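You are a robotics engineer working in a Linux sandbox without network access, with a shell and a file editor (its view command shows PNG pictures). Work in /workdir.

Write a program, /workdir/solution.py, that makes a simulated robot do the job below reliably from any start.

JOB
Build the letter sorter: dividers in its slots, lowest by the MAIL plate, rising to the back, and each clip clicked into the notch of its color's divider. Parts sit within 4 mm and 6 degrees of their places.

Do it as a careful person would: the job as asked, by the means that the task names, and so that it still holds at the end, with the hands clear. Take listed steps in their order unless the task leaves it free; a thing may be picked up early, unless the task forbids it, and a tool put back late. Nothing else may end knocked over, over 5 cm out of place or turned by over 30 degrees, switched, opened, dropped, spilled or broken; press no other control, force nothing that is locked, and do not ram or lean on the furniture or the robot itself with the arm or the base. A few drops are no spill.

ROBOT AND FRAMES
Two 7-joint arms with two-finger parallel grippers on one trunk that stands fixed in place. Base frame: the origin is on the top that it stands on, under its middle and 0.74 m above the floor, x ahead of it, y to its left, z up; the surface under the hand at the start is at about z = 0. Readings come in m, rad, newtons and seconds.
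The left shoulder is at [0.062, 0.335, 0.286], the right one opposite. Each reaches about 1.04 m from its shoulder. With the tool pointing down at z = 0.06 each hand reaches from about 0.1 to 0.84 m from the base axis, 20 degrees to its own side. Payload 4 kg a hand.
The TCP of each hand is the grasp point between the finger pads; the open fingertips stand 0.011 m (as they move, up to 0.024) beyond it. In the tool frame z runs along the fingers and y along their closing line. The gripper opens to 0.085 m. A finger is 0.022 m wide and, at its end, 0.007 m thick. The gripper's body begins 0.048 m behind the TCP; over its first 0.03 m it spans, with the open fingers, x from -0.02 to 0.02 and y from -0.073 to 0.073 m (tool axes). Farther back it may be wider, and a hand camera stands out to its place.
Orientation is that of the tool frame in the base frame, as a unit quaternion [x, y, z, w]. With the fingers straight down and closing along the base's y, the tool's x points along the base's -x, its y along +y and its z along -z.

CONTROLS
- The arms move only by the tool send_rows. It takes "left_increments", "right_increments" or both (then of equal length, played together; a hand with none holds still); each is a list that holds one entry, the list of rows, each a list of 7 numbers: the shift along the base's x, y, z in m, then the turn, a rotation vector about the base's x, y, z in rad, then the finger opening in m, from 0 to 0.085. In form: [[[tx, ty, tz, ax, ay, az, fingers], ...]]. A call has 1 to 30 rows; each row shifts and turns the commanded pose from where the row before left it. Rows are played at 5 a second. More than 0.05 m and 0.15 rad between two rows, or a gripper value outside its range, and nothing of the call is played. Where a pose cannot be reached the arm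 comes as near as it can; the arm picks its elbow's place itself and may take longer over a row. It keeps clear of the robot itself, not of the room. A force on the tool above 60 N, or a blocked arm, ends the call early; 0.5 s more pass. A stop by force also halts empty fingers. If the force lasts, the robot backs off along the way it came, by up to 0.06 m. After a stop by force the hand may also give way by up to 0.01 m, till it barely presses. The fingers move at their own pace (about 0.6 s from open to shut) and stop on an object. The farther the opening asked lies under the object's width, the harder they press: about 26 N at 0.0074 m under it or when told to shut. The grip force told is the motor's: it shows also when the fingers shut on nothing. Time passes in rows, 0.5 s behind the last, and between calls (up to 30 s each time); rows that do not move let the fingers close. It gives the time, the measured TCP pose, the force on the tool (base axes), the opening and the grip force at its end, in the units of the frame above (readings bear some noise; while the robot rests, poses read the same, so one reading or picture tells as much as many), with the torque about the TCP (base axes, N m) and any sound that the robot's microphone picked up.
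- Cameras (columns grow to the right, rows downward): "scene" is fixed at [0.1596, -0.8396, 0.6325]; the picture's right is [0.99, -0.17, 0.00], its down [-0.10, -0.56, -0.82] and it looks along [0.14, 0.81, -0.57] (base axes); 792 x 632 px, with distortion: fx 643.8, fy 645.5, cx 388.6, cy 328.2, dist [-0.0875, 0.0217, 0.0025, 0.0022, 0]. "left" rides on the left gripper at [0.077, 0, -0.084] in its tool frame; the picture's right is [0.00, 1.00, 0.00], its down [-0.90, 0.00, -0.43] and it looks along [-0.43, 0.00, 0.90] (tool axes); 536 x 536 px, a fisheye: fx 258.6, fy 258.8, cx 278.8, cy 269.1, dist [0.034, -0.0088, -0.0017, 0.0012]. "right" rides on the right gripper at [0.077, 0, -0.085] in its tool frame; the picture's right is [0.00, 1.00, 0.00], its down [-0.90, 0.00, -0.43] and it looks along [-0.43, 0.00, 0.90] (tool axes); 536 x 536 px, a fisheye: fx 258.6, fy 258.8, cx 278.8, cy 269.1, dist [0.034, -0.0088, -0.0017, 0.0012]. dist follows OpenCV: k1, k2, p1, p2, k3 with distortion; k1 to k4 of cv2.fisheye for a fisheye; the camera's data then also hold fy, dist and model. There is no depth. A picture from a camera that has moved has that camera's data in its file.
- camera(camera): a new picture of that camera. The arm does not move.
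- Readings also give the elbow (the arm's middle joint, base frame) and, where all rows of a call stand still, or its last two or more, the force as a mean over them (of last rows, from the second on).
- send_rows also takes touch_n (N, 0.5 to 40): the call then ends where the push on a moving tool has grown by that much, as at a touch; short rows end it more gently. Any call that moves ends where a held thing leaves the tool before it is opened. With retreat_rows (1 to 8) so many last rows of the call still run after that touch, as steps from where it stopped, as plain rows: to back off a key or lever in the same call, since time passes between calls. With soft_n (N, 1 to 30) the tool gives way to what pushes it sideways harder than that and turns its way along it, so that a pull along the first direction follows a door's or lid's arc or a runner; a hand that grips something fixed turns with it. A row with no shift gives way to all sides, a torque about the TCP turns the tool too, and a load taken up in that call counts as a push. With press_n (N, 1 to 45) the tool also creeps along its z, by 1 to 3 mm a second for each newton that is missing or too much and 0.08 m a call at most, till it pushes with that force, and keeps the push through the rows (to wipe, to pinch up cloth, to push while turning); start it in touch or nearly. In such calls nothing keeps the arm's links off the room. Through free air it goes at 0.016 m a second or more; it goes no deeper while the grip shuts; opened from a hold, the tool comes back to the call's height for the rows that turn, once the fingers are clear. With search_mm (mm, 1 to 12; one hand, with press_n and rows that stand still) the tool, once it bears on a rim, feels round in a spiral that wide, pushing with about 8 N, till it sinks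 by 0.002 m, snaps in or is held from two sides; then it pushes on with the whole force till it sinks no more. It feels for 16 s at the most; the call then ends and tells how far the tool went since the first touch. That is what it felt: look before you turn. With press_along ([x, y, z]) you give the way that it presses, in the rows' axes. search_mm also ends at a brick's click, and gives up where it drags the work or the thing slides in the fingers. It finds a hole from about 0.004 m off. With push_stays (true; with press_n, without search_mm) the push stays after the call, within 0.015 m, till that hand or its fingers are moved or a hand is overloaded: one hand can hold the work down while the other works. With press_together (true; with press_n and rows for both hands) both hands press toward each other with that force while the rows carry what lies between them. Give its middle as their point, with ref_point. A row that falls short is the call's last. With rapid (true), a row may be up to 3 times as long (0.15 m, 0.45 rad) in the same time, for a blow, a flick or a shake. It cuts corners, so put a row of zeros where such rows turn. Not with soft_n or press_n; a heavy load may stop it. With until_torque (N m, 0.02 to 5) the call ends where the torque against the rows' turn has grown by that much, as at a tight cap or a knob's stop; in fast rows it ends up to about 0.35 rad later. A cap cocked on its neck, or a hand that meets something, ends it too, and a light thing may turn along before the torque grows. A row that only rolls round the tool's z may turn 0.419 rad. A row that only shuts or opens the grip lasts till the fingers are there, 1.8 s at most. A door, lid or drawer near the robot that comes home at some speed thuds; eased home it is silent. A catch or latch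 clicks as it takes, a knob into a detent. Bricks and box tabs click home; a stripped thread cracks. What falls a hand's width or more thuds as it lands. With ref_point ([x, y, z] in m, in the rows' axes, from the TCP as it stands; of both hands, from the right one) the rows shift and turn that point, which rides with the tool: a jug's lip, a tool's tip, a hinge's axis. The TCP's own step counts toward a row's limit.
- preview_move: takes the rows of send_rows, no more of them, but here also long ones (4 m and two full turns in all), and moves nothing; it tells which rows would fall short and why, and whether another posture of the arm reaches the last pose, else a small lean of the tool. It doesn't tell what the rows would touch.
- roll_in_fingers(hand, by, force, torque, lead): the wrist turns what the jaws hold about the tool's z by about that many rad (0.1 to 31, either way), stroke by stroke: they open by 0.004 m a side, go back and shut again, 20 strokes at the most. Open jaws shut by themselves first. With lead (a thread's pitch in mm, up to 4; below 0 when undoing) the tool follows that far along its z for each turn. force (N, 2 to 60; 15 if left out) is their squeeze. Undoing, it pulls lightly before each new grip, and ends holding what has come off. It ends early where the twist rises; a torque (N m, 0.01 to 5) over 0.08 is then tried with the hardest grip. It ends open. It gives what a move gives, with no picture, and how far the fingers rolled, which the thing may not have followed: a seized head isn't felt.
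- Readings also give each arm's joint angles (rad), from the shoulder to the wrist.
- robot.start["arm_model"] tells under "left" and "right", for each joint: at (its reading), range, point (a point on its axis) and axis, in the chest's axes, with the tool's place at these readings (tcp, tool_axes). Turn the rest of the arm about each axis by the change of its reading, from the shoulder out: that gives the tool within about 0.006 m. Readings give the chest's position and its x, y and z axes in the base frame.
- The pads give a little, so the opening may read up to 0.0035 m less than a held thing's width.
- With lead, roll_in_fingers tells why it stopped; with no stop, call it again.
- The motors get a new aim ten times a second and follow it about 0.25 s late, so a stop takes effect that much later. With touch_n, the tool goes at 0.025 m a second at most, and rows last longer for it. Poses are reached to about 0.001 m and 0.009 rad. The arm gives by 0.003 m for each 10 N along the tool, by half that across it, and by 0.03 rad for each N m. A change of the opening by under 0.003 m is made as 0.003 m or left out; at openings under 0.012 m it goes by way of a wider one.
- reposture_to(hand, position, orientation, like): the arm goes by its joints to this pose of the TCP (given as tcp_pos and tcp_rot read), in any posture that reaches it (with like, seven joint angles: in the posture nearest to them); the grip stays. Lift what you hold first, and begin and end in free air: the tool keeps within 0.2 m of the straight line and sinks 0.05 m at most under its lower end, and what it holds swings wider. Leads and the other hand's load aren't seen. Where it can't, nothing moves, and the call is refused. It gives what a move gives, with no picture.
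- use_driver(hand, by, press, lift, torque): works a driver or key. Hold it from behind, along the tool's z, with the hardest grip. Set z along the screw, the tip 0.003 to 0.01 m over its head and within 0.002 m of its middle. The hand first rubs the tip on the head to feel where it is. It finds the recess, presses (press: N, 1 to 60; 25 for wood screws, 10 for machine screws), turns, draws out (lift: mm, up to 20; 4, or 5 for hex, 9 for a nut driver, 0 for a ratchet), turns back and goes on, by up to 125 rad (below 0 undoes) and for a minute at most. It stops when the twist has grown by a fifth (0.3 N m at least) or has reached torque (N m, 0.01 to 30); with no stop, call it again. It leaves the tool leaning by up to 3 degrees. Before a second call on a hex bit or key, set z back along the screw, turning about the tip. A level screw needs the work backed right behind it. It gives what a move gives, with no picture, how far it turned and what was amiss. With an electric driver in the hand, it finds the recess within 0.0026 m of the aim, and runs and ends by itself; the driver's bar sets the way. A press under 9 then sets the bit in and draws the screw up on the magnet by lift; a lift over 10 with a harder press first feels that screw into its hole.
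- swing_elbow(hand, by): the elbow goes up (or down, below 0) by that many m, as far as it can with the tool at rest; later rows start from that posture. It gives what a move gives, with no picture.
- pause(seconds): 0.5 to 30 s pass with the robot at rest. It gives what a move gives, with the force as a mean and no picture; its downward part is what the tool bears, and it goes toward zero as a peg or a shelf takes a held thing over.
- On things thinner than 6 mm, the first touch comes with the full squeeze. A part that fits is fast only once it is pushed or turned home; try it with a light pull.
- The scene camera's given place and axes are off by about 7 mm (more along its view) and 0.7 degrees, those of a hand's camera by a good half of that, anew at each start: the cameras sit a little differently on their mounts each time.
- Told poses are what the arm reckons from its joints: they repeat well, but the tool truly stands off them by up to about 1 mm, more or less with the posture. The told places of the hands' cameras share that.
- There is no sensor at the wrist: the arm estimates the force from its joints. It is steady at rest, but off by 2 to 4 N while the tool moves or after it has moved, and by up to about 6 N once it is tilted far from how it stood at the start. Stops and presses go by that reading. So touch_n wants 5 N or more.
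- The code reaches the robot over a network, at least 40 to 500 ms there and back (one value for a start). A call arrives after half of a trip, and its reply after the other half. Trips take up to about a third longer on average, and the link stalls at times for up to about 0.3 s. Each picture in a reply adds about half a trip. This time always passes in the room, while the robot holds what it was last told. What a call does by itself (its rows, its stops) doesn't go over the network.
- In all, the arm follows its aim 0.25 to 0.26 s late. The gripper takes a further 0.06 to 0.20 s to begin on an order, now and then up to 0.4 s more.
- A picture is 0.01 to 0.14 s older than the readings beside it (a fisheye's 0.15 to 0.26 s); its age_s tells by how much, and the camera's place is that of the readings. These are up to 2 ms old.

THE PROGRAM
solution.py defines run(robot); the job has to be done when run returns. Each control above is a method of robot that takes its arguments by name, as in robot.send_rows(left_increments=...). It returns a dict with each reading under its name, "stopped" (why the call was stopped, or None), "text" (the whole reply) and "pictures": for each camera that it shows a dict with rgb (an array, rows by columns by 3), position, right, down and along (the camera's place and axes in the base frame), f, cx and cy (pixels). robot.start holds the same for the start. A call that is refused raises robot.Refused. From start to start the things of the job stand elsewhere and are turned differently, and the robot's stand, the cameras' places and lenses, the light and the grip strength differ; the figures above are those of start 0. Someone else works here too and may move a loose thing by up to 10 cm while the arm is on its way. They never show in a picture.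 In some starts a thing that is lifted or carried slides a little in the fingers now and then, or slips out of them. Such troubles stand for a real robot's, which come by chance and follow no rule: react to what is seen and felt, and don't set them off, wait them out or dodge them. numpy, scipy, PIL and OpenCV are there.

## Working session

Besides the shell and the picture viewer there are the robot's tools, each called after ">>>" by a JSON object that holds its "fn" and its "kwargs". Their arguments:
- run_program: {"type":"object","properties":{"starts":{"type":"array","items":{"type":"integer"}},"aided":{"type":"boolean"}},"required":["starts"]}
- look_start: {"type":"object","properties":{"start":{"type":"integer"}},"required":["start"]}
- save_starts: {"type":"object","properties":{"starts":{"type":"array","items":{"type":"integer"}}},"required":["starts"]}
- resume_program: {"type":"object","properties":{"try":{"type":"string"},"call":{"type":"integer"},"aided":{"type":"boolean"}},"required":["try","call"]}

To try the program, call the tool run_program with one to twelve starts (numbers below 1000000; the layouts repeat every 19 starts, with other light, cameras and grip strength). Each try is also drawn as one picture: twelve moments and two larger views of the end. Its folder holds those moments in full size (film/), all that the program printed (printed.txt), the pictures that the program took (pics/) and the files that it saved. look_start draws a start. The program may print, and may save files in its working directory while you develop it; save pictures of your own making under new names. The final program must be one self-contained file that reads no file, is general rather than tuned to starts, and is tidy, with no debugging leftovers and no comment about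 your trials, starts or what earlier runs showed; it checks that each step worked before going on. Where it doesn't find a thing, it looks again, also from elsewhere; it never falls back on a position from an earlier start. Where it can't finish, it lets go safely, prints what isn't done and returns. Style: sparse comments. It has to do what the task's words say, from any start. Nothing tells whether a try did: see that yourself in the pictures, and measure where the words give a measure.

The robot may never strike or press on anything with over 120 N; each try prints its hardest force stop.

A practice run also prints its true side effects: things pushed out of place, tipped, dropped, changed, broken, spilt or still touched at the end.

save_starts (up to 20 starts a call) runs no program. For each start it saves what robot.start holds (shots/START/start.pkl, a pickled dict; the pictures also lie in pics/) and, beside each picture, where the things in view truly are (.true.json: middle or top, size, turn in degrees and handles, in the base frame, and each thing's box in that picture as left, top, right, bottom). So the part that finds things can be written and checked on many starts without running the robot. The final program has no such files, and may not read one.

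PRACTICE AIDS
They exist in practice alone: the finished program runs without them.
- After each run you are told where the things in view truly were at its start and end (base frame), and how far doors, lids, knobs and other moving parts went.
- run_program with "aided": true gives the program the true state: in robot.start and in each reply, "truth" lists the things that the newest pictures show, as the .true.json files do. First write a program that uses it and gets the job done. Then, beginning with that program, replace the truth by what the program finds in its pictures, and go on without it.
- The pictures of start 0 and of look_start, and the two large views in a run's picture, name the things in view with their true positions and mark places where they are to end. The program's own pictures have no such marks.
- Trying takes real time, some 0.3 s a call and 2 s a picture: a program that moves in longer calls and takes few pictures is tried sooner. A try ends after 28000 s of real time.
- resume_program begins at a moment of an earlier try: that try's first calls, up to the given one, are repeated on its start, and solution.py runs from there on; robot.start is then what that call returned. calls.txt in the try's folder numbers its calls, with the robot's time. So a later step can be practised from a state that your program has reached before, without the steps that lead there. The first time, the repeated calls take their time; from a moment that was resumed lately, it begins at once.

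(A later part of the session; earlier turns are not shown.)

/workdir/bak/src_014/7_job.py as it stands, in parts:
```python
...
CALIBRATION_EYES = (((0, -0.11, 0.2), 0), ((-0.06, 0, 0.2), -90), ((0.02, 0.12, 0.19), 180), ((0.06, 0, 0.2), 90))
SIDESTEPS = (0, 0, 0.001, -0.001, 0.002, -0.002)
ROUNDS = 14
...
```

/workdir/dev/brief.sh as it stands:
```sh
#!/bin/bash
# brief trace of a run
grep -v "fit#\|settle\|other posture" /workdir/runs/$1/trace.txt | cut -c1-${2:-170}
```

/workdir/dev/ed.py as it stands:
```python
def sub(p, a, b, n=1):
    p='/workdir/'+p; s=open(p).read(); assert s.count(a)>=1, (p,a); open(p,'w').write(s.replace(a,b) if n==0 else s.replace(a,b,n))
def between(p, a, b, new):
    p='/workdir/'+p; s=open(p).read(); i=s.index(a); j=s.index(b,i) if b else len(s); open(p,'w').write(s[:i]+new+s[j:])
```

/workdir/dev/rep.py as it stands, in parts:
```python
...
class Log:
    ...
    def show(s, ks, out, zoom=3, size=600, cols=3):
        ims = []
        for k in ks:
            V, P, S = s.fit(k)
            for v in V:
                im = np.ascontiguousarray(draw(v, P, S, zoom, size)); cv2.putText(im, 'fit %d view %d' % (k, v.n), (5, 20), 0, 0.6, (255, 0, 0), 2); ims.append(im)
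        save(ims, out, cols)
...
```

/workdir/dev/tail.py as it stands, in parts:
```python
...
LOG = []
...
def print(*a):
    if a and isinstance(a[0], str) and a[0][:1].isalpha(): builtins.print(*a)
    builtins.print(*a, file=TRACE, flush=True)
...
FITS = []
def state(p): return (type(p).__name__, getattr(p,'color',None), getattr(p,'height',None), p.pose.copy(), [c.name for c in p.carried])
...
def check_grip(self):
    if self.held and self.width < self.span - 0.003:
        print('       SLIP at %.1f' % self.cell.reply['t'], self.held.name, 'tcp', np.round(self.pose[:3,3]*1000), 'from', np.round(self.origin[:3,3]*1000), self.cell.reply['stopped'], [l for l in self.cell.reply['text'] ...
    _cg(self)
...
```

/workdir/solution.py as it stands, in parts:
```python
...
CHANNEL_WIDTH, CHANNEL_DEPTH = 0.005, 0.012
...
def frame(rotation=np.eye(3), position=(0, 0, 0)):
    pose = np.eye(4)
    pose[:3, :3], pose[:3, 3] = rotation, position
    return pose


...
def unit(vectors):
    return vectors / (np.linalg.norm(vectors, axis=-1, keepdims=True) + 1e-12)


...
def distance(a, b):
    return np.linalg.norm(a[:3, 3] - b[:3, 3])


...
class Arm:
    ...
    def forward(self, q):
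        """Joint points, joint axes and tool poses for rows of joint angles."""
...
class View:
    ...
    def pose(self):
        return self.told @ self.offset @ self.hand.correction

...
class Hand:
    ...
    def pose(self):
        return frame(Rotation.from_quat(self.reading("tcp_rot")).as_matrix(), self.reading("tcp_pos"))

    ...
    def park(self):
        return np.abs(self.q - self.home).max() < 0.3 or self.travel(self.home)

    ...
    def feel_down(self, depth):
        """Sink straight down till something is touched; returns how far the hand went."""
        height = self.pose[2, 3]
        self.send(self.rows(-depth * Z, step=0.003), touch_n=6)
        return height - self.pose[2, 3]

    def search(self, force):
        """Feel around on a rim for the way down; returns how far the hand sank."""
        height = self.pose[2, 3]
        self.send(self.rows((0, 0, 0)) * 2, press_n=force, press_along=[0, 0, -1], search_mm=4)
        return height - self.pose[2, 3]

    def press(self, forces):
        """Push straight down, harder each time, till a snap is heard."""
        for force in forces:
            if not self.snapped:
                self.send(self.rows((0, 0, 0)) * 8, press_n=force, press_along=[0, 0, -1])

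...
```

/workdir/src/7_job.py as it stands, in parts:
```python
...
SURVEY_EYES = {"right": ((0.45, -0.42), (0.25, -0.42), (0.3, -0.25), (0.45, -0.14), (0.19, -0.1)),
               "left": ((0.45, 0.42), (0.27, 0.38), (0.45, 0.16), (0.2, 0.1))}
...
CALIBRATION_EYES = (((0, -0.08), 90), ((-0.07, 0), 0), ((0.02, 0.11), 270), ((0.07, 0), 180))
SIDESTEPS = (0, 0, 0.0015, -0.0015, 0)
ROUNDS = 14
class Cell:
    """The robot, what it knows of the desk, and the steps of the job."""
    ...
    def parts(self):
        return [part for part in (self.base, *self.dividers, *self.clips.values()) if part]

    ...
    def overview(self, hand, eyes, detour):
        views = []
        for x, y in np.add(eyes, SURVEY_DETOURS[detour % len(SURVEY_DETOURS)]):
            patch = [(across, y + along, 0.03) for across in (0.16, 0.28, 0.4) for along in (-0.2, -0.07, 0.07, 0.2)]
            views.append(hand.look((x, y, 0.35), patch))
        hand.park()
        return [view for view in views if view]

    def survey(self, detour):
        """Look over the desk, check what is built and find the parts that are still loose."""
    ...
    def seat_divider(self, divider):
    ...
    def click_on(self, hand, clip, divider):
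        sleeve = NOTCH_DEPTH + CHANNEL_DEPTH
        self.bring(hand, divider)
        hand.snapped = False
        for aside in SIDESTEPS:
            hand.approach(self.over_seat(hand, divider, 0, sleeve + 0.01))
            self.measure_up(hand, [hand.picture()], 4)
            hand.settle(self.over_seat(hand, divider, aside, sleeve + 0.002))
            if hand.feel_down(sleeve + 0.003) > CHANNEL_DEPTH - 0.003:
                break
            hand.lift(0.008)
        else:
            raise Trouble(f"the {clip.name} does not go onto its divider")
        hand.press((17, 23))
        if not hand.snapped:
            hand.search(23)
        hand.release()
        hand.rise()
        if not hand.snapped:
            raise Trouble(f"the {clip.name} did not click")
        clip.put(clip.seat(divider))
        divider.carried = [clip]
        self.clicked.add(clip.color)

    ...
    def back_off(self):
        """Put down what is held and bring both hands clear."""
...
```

```bash
cd /workdir && for r in runs/01[89]_*; do echo "=== $r"; grep -A8 "click_on" $r/trace.txt | grep -v "fit#" >/dev/null; dev/brief.sh $(basename $r) 120 | awk '/click_on/{f=1; print $0; next} /mount_clip|back_off|seat_div/{f=0} f&&/feel|press|search/{print}'; done
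```

```text
=== runs/018_start13
   520 click_on left red clip red divider
       feel 20.2 of 21.0 off [-0.4, 0.1, -0.1] 
       press True off [-0.2, 0.5, -1.7] [-1.3, -1.5, 17.8]
=== runs/018_start14
   658 click_on right red clip red divider
   821 click_on right yellow clip yellow divider
       feel 19.3 of 21.0 off [0.4, 0.0, 0.7] 
       press True off [-0.3, 0.7, -0.8] [-1.0, -4.7, 23.6]
=== runs/018_start15
   640 click_on right red clip red divider
       feel 15.6 of 21.0 off [-0.2, -0.0, 4.1] 
       press True off [0.3, 0.3, -0.3] [-1.5, -8.0, 17.3]
   757 click_on right yellow clip yellow divider
       feel 17.5 of 21.0 off [0.2, 0.7, 3.2] 
       press True off [0.3, 1.0, -0.6] [-0.5, -4.5, 17.8]
   913 click_on right green clip green divider
       feel 16.7 of 21.0 off [0.4, -0.5, 3.5] 
       press True off [0.6, 0.3, -0.7] [-0.6, -7.1, 18.7]
  1074 click_on right blue clip blue divider
       feel 16.4 of 21.0 off [0.2, 0.0, 3.8] 
       press True off [0.7, 0.8, -0.2] [0.6, -7.3, 15.9]
=== runs/018_start16
   752 click_on left red clip red divider
       feel 16.3 of 21.0 off [0.4, -0.5, 3.7] 
       press True off [-0.4, 0.4, -1.9] [-0.7, 4.3, 23.1]
  1106 click_on left yellow clip yellow divider
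       feel 19.1 of 21.0 off [-0.3, -0.2, 0.2] 
       press True off [-0.5, 0.5, -1.3] [-2.3, 2.5, 17.1]
=== runs/019_start19
  1013 click_on left red clip red divider
       feel 18.9 of 21.0 off [-0.4, -0.2, 1.1] 
       press True off [-0.2, 0.1, -0.7] [-1.9, 1.6, 18.8]
  1171 click_on right yellow clip yellow divider
       feel 19.6 of 21.0 off [0.1, -0.3, 0.3] 
       press True off [-0.7, 1.1, -1.2] [-1.2, -3.9, 21.4]
  1350 click_on right green clip green divider
  1465 click_on right green clip green divider
       feel 17.4 of 21.0 off [-0.7, -0.1, 2.8] 
       press True off [-1.3, 0.6, 1.2] [-0.8, -3.7, 22.7]
  1643 click_on left blue clip blue divider
       feel 14.6 of 21.0 off [0.1, 0.2, 4.7] 
       press False off [0.6, 2.5, 0.2] [0.5, 4.2, 22.2]
       search 0.0 off [-2.2, 2.9, 0.2]  
=== runs/019_start20
   647 click_on left red clip red divider
       feel 17.2 of 21.0 off [-0.1, -0.1, 3.2] 
       press True off [0.3, 0.4, -0.7] [-1.2, -0.1, 16.3]
  1047 click_on right yellow clip yellow divider
       feel 19.3 of 21.0 off [0.5, 0.1, 1.7] 
       press True off [-0.8, 0.8, 0.2] [0.1, -4.5, 21.4]
  1182 click_on left green clip green divider
       feel 16.2 of 21.0 off [-0.3, -0.6, 4.1] 
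       press True off [-0.0, 0.1, 0.0] [-1.5, 0.5, 15.4]
  1368 click_on right blue clip blue divider
       feel 15.0 of 21.0 off [-1.4, -0.2, 4.6] 
       press True off [-1.7, 1.4, 2.0] [1.4, -4.5, 22.2]
=== runs/019_start21
   689 click_on left red clip red divider
       feel 19.4 of 21.0 off [0.4, -0.1, 0.9] 
       press True off [-0.1, -0.1, -0.3] [-1.0, 0.5, 22.5]
   865 click_on left yellow clip yellow divider
       feel 18.4 of 21.0 off [0.6, -0.2, 1.5] 
       press True off [0.1, -0.2, 0.2] [-1.1, 1.9, 16.1]
  1031 click_on left green clip green divider
       feel 19.1 of 21.0 off [-0.5, 0.3, 0.6] 
       press True off [0.2, 0.6, -1.0] [-0.4, 4.9, 16.1]
  1803 click_on left blue clip blue divider
       feel 17.1 of 21.0 off [0.1, 0.2, 2.5] 
       press True off [0.0, 0.6, -1.3] [-2.5, 3.5, 16.7]
=== runs/019_start23
   632 click_on right red clip red divider
       feel 17.6 of 21.0 off [-0.2, 0.6, 2.6] 
       press True off [0.7, 0.9, -1.7] [-2.0, -7.0, 17.9]
  1029 click_on left yellow clip yellow divider
       feel 17.6 of 21.0 off [-0.3, 0.0, 3.0] 
       press True off [-0.3, 0.6, -1.1] [-2.4, 4.6, 15.1]
  1198 click_on left green clip green divider
       feel 14.2 of 21.0 off [0.5, 0.5, 5.3] 
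       press False off [0.7, 1.6, 3.3] [-2.3, 6.0, 21.9]
       search 3.6 off [-1.4, 1.4, -0.2] snap it sank and bears again, or is held from two sides; the commanded pose is n
  1308 click_on left blue clip blue divider
       feel 16.0 of 21.0 off [0.3, 0.9, 3.8] 
       press True off [-0.3, 1.6, -0.5] [-2.9, 3.3, 17.3]
=== runs/019_start33
   613 click_on right red clip red divider
       feel 17.3 of 21.0 off [-0.6, 0.1, 2.9] 
       press True off [-0.4, 0.4, -1.2] [-2.1, -5.2, 23.2]
   724 click_on right yellow clip yellow divider
       feel 18.4 of 21.0 off [-0.3, -0.2, 1.5] 
       press True off [-0.3, 0.4, -0.1] [0.3, -2.3, 17.3]
   903 click_on right green clip green divider
       feel 15.4 of 21.0 off [-0.2, 0.7, 4.3] 
       press True off [0.1, 0.9, 0.0] [-1.1, -3.2, 22.6]
  1006 click_on right blue clip blue divider
       feel 16.7 of 21.0 off [0.1, -0.1, 2.5] 
       press True off [-0.3, 1.2, 0.8] [-0.8, -3.3, 16.2]
=== runs/019_start35
   774 click_on left red clip red divider
       feel 19.2 of 21.0 off [-0.1, 0.6, 1.2] 
       press True off [0.3, 0.8, -0.2] [-1.1, 1.0, 15.7]
   884 click_on left yellow clip yellow divider
       feel 9.3 of 21.0 off [-0.5, 0.9, 11.2] 
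       press False off [0.7, 1.6, 11.1] [-1.6, 3.5, 22.0]
       search -0.3 off [-3.6, 5.1, 11.4]  
```

```bash
cd /workdir && awk '/1382 surveyed/,/1506 surveyed/' runs/019_start21/trace.txt | cut -c1-200; grep -n "" runs/019_start21/calls.txt | awk -F: '{print}' | grep -E " 14(0[5-9]|1[0-9])\.| 139[0-9]\." | cut -c1-260 | tail -12; cat dev/rep.py
```

```text
  1382 surveyed cpu 10 views..97 corr [[-0.1, -0.5, 9.4, 0.4, -0.1, 0.3], [2.9, -2.8, 0.3, -0.7, 0.1, 0.2]]
        base  [211.8 188.8   1.4] yaw -89.9 up [-0.  0.  1.] ['red divider', 'yellow divider', 'green divider', 'blue divider']
        red divider 0.065 [169.8 188.6  75.2] yaw 90.1 up [ 0. -0.  1.] ['red clip']
        yellow divider 0.081 [197.3 188.8  91.3] yaw -89.7 up [-0.  0.  1.] ['yellow clip']
        green divider 0.097 [225.3 188.7 107.4] yaw 90.0 up [ 0. -0.  1.] ['green clip']
        blue divider 0.113 [253.4 188.7 123.6] yaw 90.1 up [ 0. -0.  1.] []
        red clip  [170.5 188.8  70. ] yaw -89.8 up [0.01 0.   1.  ] []
        yellow clip  [198.1 189.1  86.8] yaw -89.8 up [0.01 0.   1.  ] []
        green clip  [225.6 188.9 102.3] yaw 90.0 up [-0. -0.  1.] []
        blue clip  [ 211.6 -124.7    6.9] yaw 128.0 up [-0.  1. -0.] []
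  1382 mount_clip blue clip blue divider
       plans 6 cpu 0.5 [(3.07, 'right', [0.0, 20.0, 14.0], 38, [0.27, -0.19, 0.01])]
       plans 29 cpu 1.3 [(3.62, 'left', [0.0, 21.0, -6.0], 15, [0.24, -0.21, 0.01])]
      fit#85 [98] blue clip 0.91 [-0.7, -0.4, -0.1, -0.0, -0.3, 0.0]
      fit#86 [99] blue clip 0.76 [-0.1, -0.6, -2.9, -0.1, -0.5, -0.0]
       settle [0.3, -0.2, 0.6, 0.1, 0.2, 0.1]
Looking again: the right hand met something on its way.
  1418 back_off 
  1506 surveyed cpu 11 views..108 corr [[-0.1, -0.5, 9.4, 0.4, -0.1, 0.3], [2.9, -2.8, 0.3, -0.7, 0.1, 0.2]]
602:602 1397.4 s send_rows
607:607 1409.9 s send_rows
608:608 1411.2 s pause
609:609 1411.5 s camera
610:610 1412.7 s send_rows
611:611 1413.7 s send_rows
612:612 1414.7 s send_rows
613:613 1416.9 s send_rows
614:614 1418.2 s send_rows
exec(open('/workdir/dev/off.py').read())
class Log:
    def __init__(s, run):
        s.dir = run if os.path.isdir(run) else glob.glob('/workdir/runs/%s' % run)[0]
        s.D = D = pickle.load(open(s.dir + '/log.pkl', 'rb'))
        s.robot = FakeRobot(); s.robot.start = D['start']
        s.cell = Cell(s.robot); s.H = {h.name: h for h in s.cell.hands}; s.cache = {}
        s.files = [f for f in sorted(glob.glob(s.dir + '/pics/*.png')) if not os.path.basename(f).startswith('000')]
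    def view(s, n, corr=True):
        v = s.D['views'][n]; h = s.H[v['hand']]
        s.cell.reply = v['reply']; h.mounts = list(v['mounts'])
        if corr: h.correction = v['corr'].copy()
        if n not in s.cache:
            pic = dict(v['pic'])
            if 'rgb' not in pic: pic['rgb'] = cv2.imread(s.files[v.get('k', n)])[..., ::-1]
            s.cache[n] = View(pic, h); s.cache[n].n = n
        return s.cache[n]
    def make(s, states):
        out = []
        for kind, color, height, pose, carried in states:
            p = Base(pose.copy()) if kind == 'Base' else Divider(color, height, pose.copy()) if kind == 'Divider' else Clip(color, pose.copy())
            p.names = carried; out.append(p)
        by = {p.name: p for p in out}
        for p in out:
            for n in p.names:
                if n in by: p.carried.append(by[n])
        return by
    def fit(s, k, after=True):
        F = s.D['fits'][k]; V = [s.view(n) for n in F['views']]
        for v, o in zip(V, F['offsets']): v.offset = o.copy() if after else np.eye(4); v.hand.correction = F['corr'][v.hand.name].copy()
        names = [p for p in s.make(F['parts'])]
        allst = {n: st for n, st in zip(s.make(F['scene']), F['scene'])}
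        allst.update(zip(names, F['after'] if after else F['parts']))
        by = s.make(list(allst.values()))
        return V, [by[n] for n in names], list(by.values())
    def show(s, ks, out, zoom=3, size=600, cols=3):
        ims = []
        for k in ks:
            V, P, S = s.fit(k)
            for v in V:
                im = np.ascontiguousarray(draw(v, P, S, zoom, size)); cv2.putText(im, 'fit %d view %d' % (k, v.n), (5, 20), 0, 0.6, (255, 0, 0), 2); ims.append(im)
        save(ims, out, cols)
def save(ims, out, cols=3):
    h, w = max(i.shape[0] for i in ims), max(i.shape[1] for i in ims)
    ims = [np.pad(i, ((0, h - i.shape[0]), (0, w - i.shape[1]), (0, 0))) for i in ims]
    ims += [np.zeros_like(ims[0])] * (-len(ims) % cols)
    cv2.imwrite('/workdir/tmp/' + out, np.vstack([np.hstack(ims[i:i + cols]) for i in range(0, len(ims), cols)])[..., ::-1])
def surveyed(L, first, last, k):
    """cell with the scene of fit k and a survey made of views first..last"""
    c=L.cell; V0,P,S=L.fit(k); by={p.name:p for p in S}
    c.base=by['base']; c.front=-c.base.pose[:3,1]; c.dividers=sorted([p for p in S if isinstance(p,Divider)],key=lambda d:d.height)
    c.clips={p.color:p for p in S if isinstance(p,Clip)}
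    V=[L.view(n) for n in range(first,last+1)]
    for h in c.hands: h.correction=L.D['views'][-1 if L.D['views'][-1]['hand']==h.name else max(i for i,v in enumerate(L.D['views']) if v['hand']==h.name)]['corr'].copy()
    return c,V
def clutter_image(c):
    C=c.clutter; im=np.zeros((*C.heights.shape,3),np.uint8)
    im[...,0]=np.clip(C.heights*1700,0,255); im[...,1]=np.clip(C.bare*4000,0,200); im[...,2]=(C.heights>0)*90
    im=cv2.resize(im,None,fx=3,fy=3,interpolation=cv2.INTER_NEAREST)
    for p in c.parts():
        cv2.polylines(im,[cv2.convexHull(((p.corners()[:,:2]-Grid.LOW)/0.005*3+1)[:,::-1].astype(np.int32))],True,(255,255,255),1)
    return np.ascontiguousarray(im[::-1,::-1])
```

```bash
cd /workdir/dev && cat off.py | head -40; python - <<'E'
exec(open('rep.py').read())
L=Log('019_start21'); L.show([85,86],'a.png',zoom=4,size=600,cols=2)
for n in (98,99):
    r=L.D['views'][n]['reply']; print(r['right_tcp_pos'],r['right_wrist_force'],r['right_gripper_width'])
E
sed -n 1,5p /workdir/runs/019_start21/calls.txt; ls /workdir/runs/019_start21
```

```text
import glob, pickle, sys, os, json
from cam import tile, grid
for f in sorted(glob.glob('/workdir/src/[1-8]_*.py')): exec(compile(open(f).read(),f,'exec'))
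np.set_printoptions(precision=2,suppress=True,linewidth=200)
class FakeRobot:
    class Refused(Exception): pass
class FakeCell:
    def __init__(s,start):
        s.robot=FakeRobot(); s.robot.start=start; s.reply=start; s.hands=[Hand('right',s),Hand('left',s)]
def load_survey(f):
    D=pickle.load(open(f,'rb')); st=dict(D['start'],pictures=D['startpics'])
    c=FakeCell(st); H={h.name:h for h in c.hands}; V=[]
    for v in D['views']:
        c.reply=v['reply']; w=View(v['pic'],H[v['hand']]); w.tag=v['tag']; V.append(w)
    T={t['name']:t for v in D['views'] for t in v['reply'].get('truth',[])}
    T.update({t['name']:t for t in D['truth']})
    return c,V,T
SURVEYS=sorted(glob.glob('/workdir/runs/00[67]*/data.pkl'))
def u8(v): return np.clip(v.rgb*200,0,255).astype(np.uint8)
def draw(view,parts,scene,zoom=3,size=None,paints=None):
    os_=[Outline(view,p,scene,paints) for p in parts]; os_=[o for o in os_ if len(o.local)]
    im=cv2.resize(u8(view),None,fx=zoom,fy=zoom,interpolation=cv2.INTER_CUBIC)
    pts=[]
    for o in os_:
        o.measure(3)
        uv=(view.project(o.points)+0.5)*zoom-0.5; pts.append(uv)
        for p,f,m in zip(uv,o.found,o.miss):
            cv2.circle(im,(int(p[0]*16),int(p[1]*16)),14,(0,255,255) if f and abs(m)<1.5 else (255,0,255),-1,cv2.LINE_AA,4)
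    if size:
        c=np.vstack(pts).mean(0).astype(int) if pts else np.array(im.shape[:2])//2
        im=np.pad(im,((size,size),(size,size),(0,0)))[c[1]+size//2:c[1]+size+size//2,c[0]+size//2:c[0]+size+size//2]
    return im
def six(p): return np.r_[p[:3,3]*1000,np.degrees(Rotation.from_matrix(p[:3,:3]).as_rotvec())]
def true_base(T):
    b=T['letter sorter base']; return shift(b['centre'][0],b['centre'][1],0)@turn(Z,b['yaw'])
def DEBUG(*a): pass
def calibrate(c,V,T):
    for h in c.hands:
        base=Base(true_base(T)); W=[v for v in V if v.tag=='calib' and v.hand is h]
        fit(W,[base],[],{base:leeway((10,10,0),(0,0,5)),h:leeway(4,0.4)},14)
[0.2227, -0.1164, 0.1817] [-0.6, -0.1, -1.1] 0.0541
[0.2445, -0.1003, 0.0616] [-1.3, 0.8, -0.8] 0.0541
1 7.4 s reposture_to
2 13.1 s reposture_to
3 14.4 s pause
4 14.7 s camera
5 17.4 s reposture_to
calls.txt
film
film.png
log.pkl
pics
printed.txt
solution.py
trace.txt
```

View /workdir/tmp/a.png

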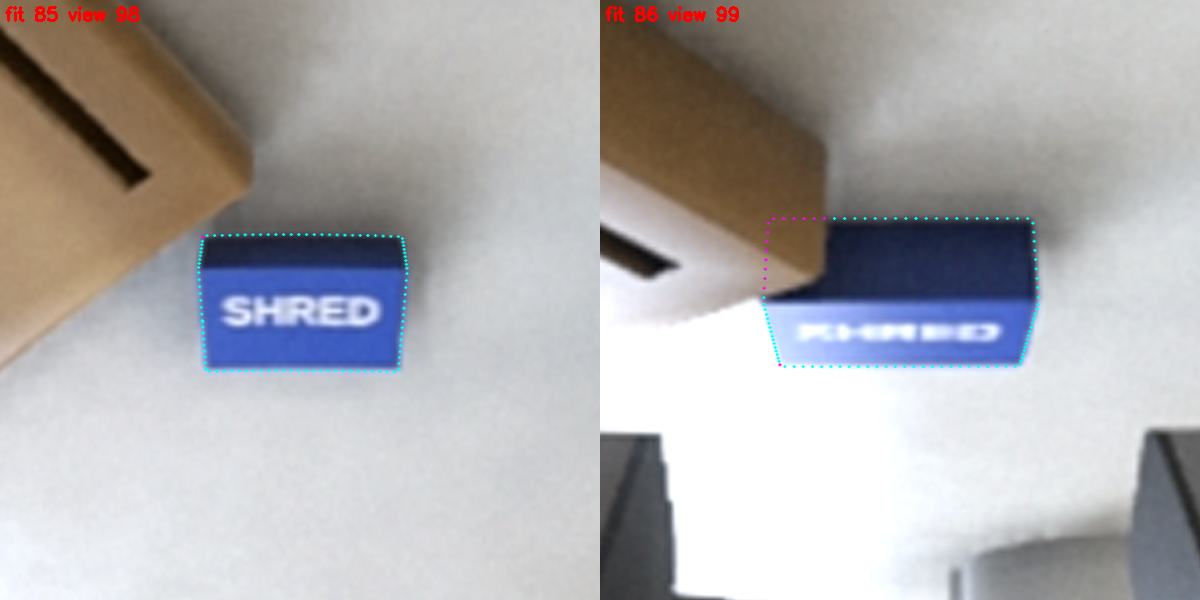

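```bash
cd /workdir && python - <<'E'
exec(open('dev/ed.py').read())
sub('src/7_job.py','SIDESTEPS = (0, 0, 0.0015, -0.0015, 0)','SIDESTEPS = (0, 0, 0.001, -0.001, 0.002, -0.002)')
sub('src/7_job.py','if hand.feel_down(sleeve + 0.003) > CHANNEL_DEPTH - 0.003:','if hand.feel_down(sleeve + 0.003) > CHANNEL_DEPTH:')
sub('src/7_job.py','''            hand.search(23)
''','''            hand.search(23)
        hand.press([30])
''')
E
cat > dev/drop.py <<'E'


# ---- development harness: lets go of held parts on the way, to practise the recovery
import zlib
DROP = dict(phase=None)
def drop_now(hand, direction):
    print('       DROP', hand.held.name, DROP['phase'], np.round((hand.pose @ hand.hold)[:3, 3] * 1000))
    DROP['phase'] = None
    step = list(unit(np.array(direction, float)) * 0.006) + [0, 0, 0]
    rows = [step + [0.0]] * 1 + [step + [hand.span + 0.009]] * 3 + [[0] * 6 + [hand.span + 0.009]] * 4 + [[0] * 7] * 2
    hand.cell.reply = hand.robot.send_rows(**{hand.name + '_increments': [rows]})
    if hand.width > hand.span - 0.003:
        hand.cell.reply = hand.robot.send_rows(**{hand.name + '_increments': [[[0] * 7] * 3]})
    hand.check_grip()
def arm_drops(robot, choose):
    rng = np.random.default_rng(zlib.crc32(robot.start['pictures']['scene']['rgb'].tobytes()))
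    grip, reposture, approach, lift = Hand.grip, Hand.reposture, Hand.approach, Hand.lift
    def grip2(h, part, span, *a):
        grip(h, part, span, *a); DROP['phase'] = choose(part, rng)
    def lift2(h, height):
        if h.held and DROP['phase'] == 'lift':
            lift(h, height * rng.uniform(0.3, 0.8)); drop_now(h, Z)
        lift(h, height)
    def reposture2(h, q):
        if h.held and DROP['phase'] == 'transit':
            mid = h.q + rng.uniform(0.15, 0.95) * (q - h.q)
            if reposture(h, mid): drop_now(h, h.arm.forward(q)[2][0][:3, 3] - h.pose[:3, 3])
        return reposture(h, q)
    def approach2(h, pose):
        if h.held and DROP['phase'] == 'descent' and (isinstance(h.held, Divider) or distance(pose, h.cell.base.pose) < 0.2 and pose[2, 3] > 0.08):
            now = h.pose; u = rng.uniform(0.05, 0.8)
            approach(h, frame(now[:3, :3], now[:3, 3] + u * (pose[:3, 3] - now[:3, 3])))
            drop_now(h, pose[:3, 3] - h.pose[:3, 3])
        approach(h, pose)
    Hand.grip, Hand.reposture, Hand.approach, Hand.lift = grip2, reposture2, approach2, lift2
    return rng
E
cat > dev/h1.py <<'E'
def _run(robot):
    cell = Cell(robot); cell.survey(0); cell.back_off()
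    plan = {}
    rng = arm_drops(robot, lambda part, rng: plan.get(part.color))
    first = rng.integers(0, 4)
    for k, divider in enumerate(list(cell.dividers)):
        plan[divider.color] = None if k < first else rng.choice(['transit', 'descent'] if k == first else ['transit', 'transit', 'lift'])
        try:
            cell.seat_divider(divider)
        except Trouble as t:
            print(' ', t); cell.back_off()
    cell.hands[1].park(); n = len(LOG)
    for hand in cell.hands: cell.overview(hand, SURVEY_EYES[hand.name], 1)
    print('  last survey', n, len(LOG) - 1)
    FITS.append(dict(views=[], parts=[], after=[], offsets=[], corr={}, scene=[state(p) for p in cell.parts()]))
E
cat > dev/build.sh <<'E'
#!/bin/bash
cd /workdir
if [ "$1" = final ]; then cat src/*.py > solution.py; else cat src/*.py dev/tail.py > solution.py; fi
shift
for a in "$@"; do if [ -f "$a" ]; then cat "$a" >> solution.py; else echo "$a" >> solution.py; fi; done
python -c "import runpy; runpy.run_path('solution.py')" && wc -l solution.py
E
dev/build.sh dev dev/drop.py dev/h1.py
```

```text
1786 solution.py
```

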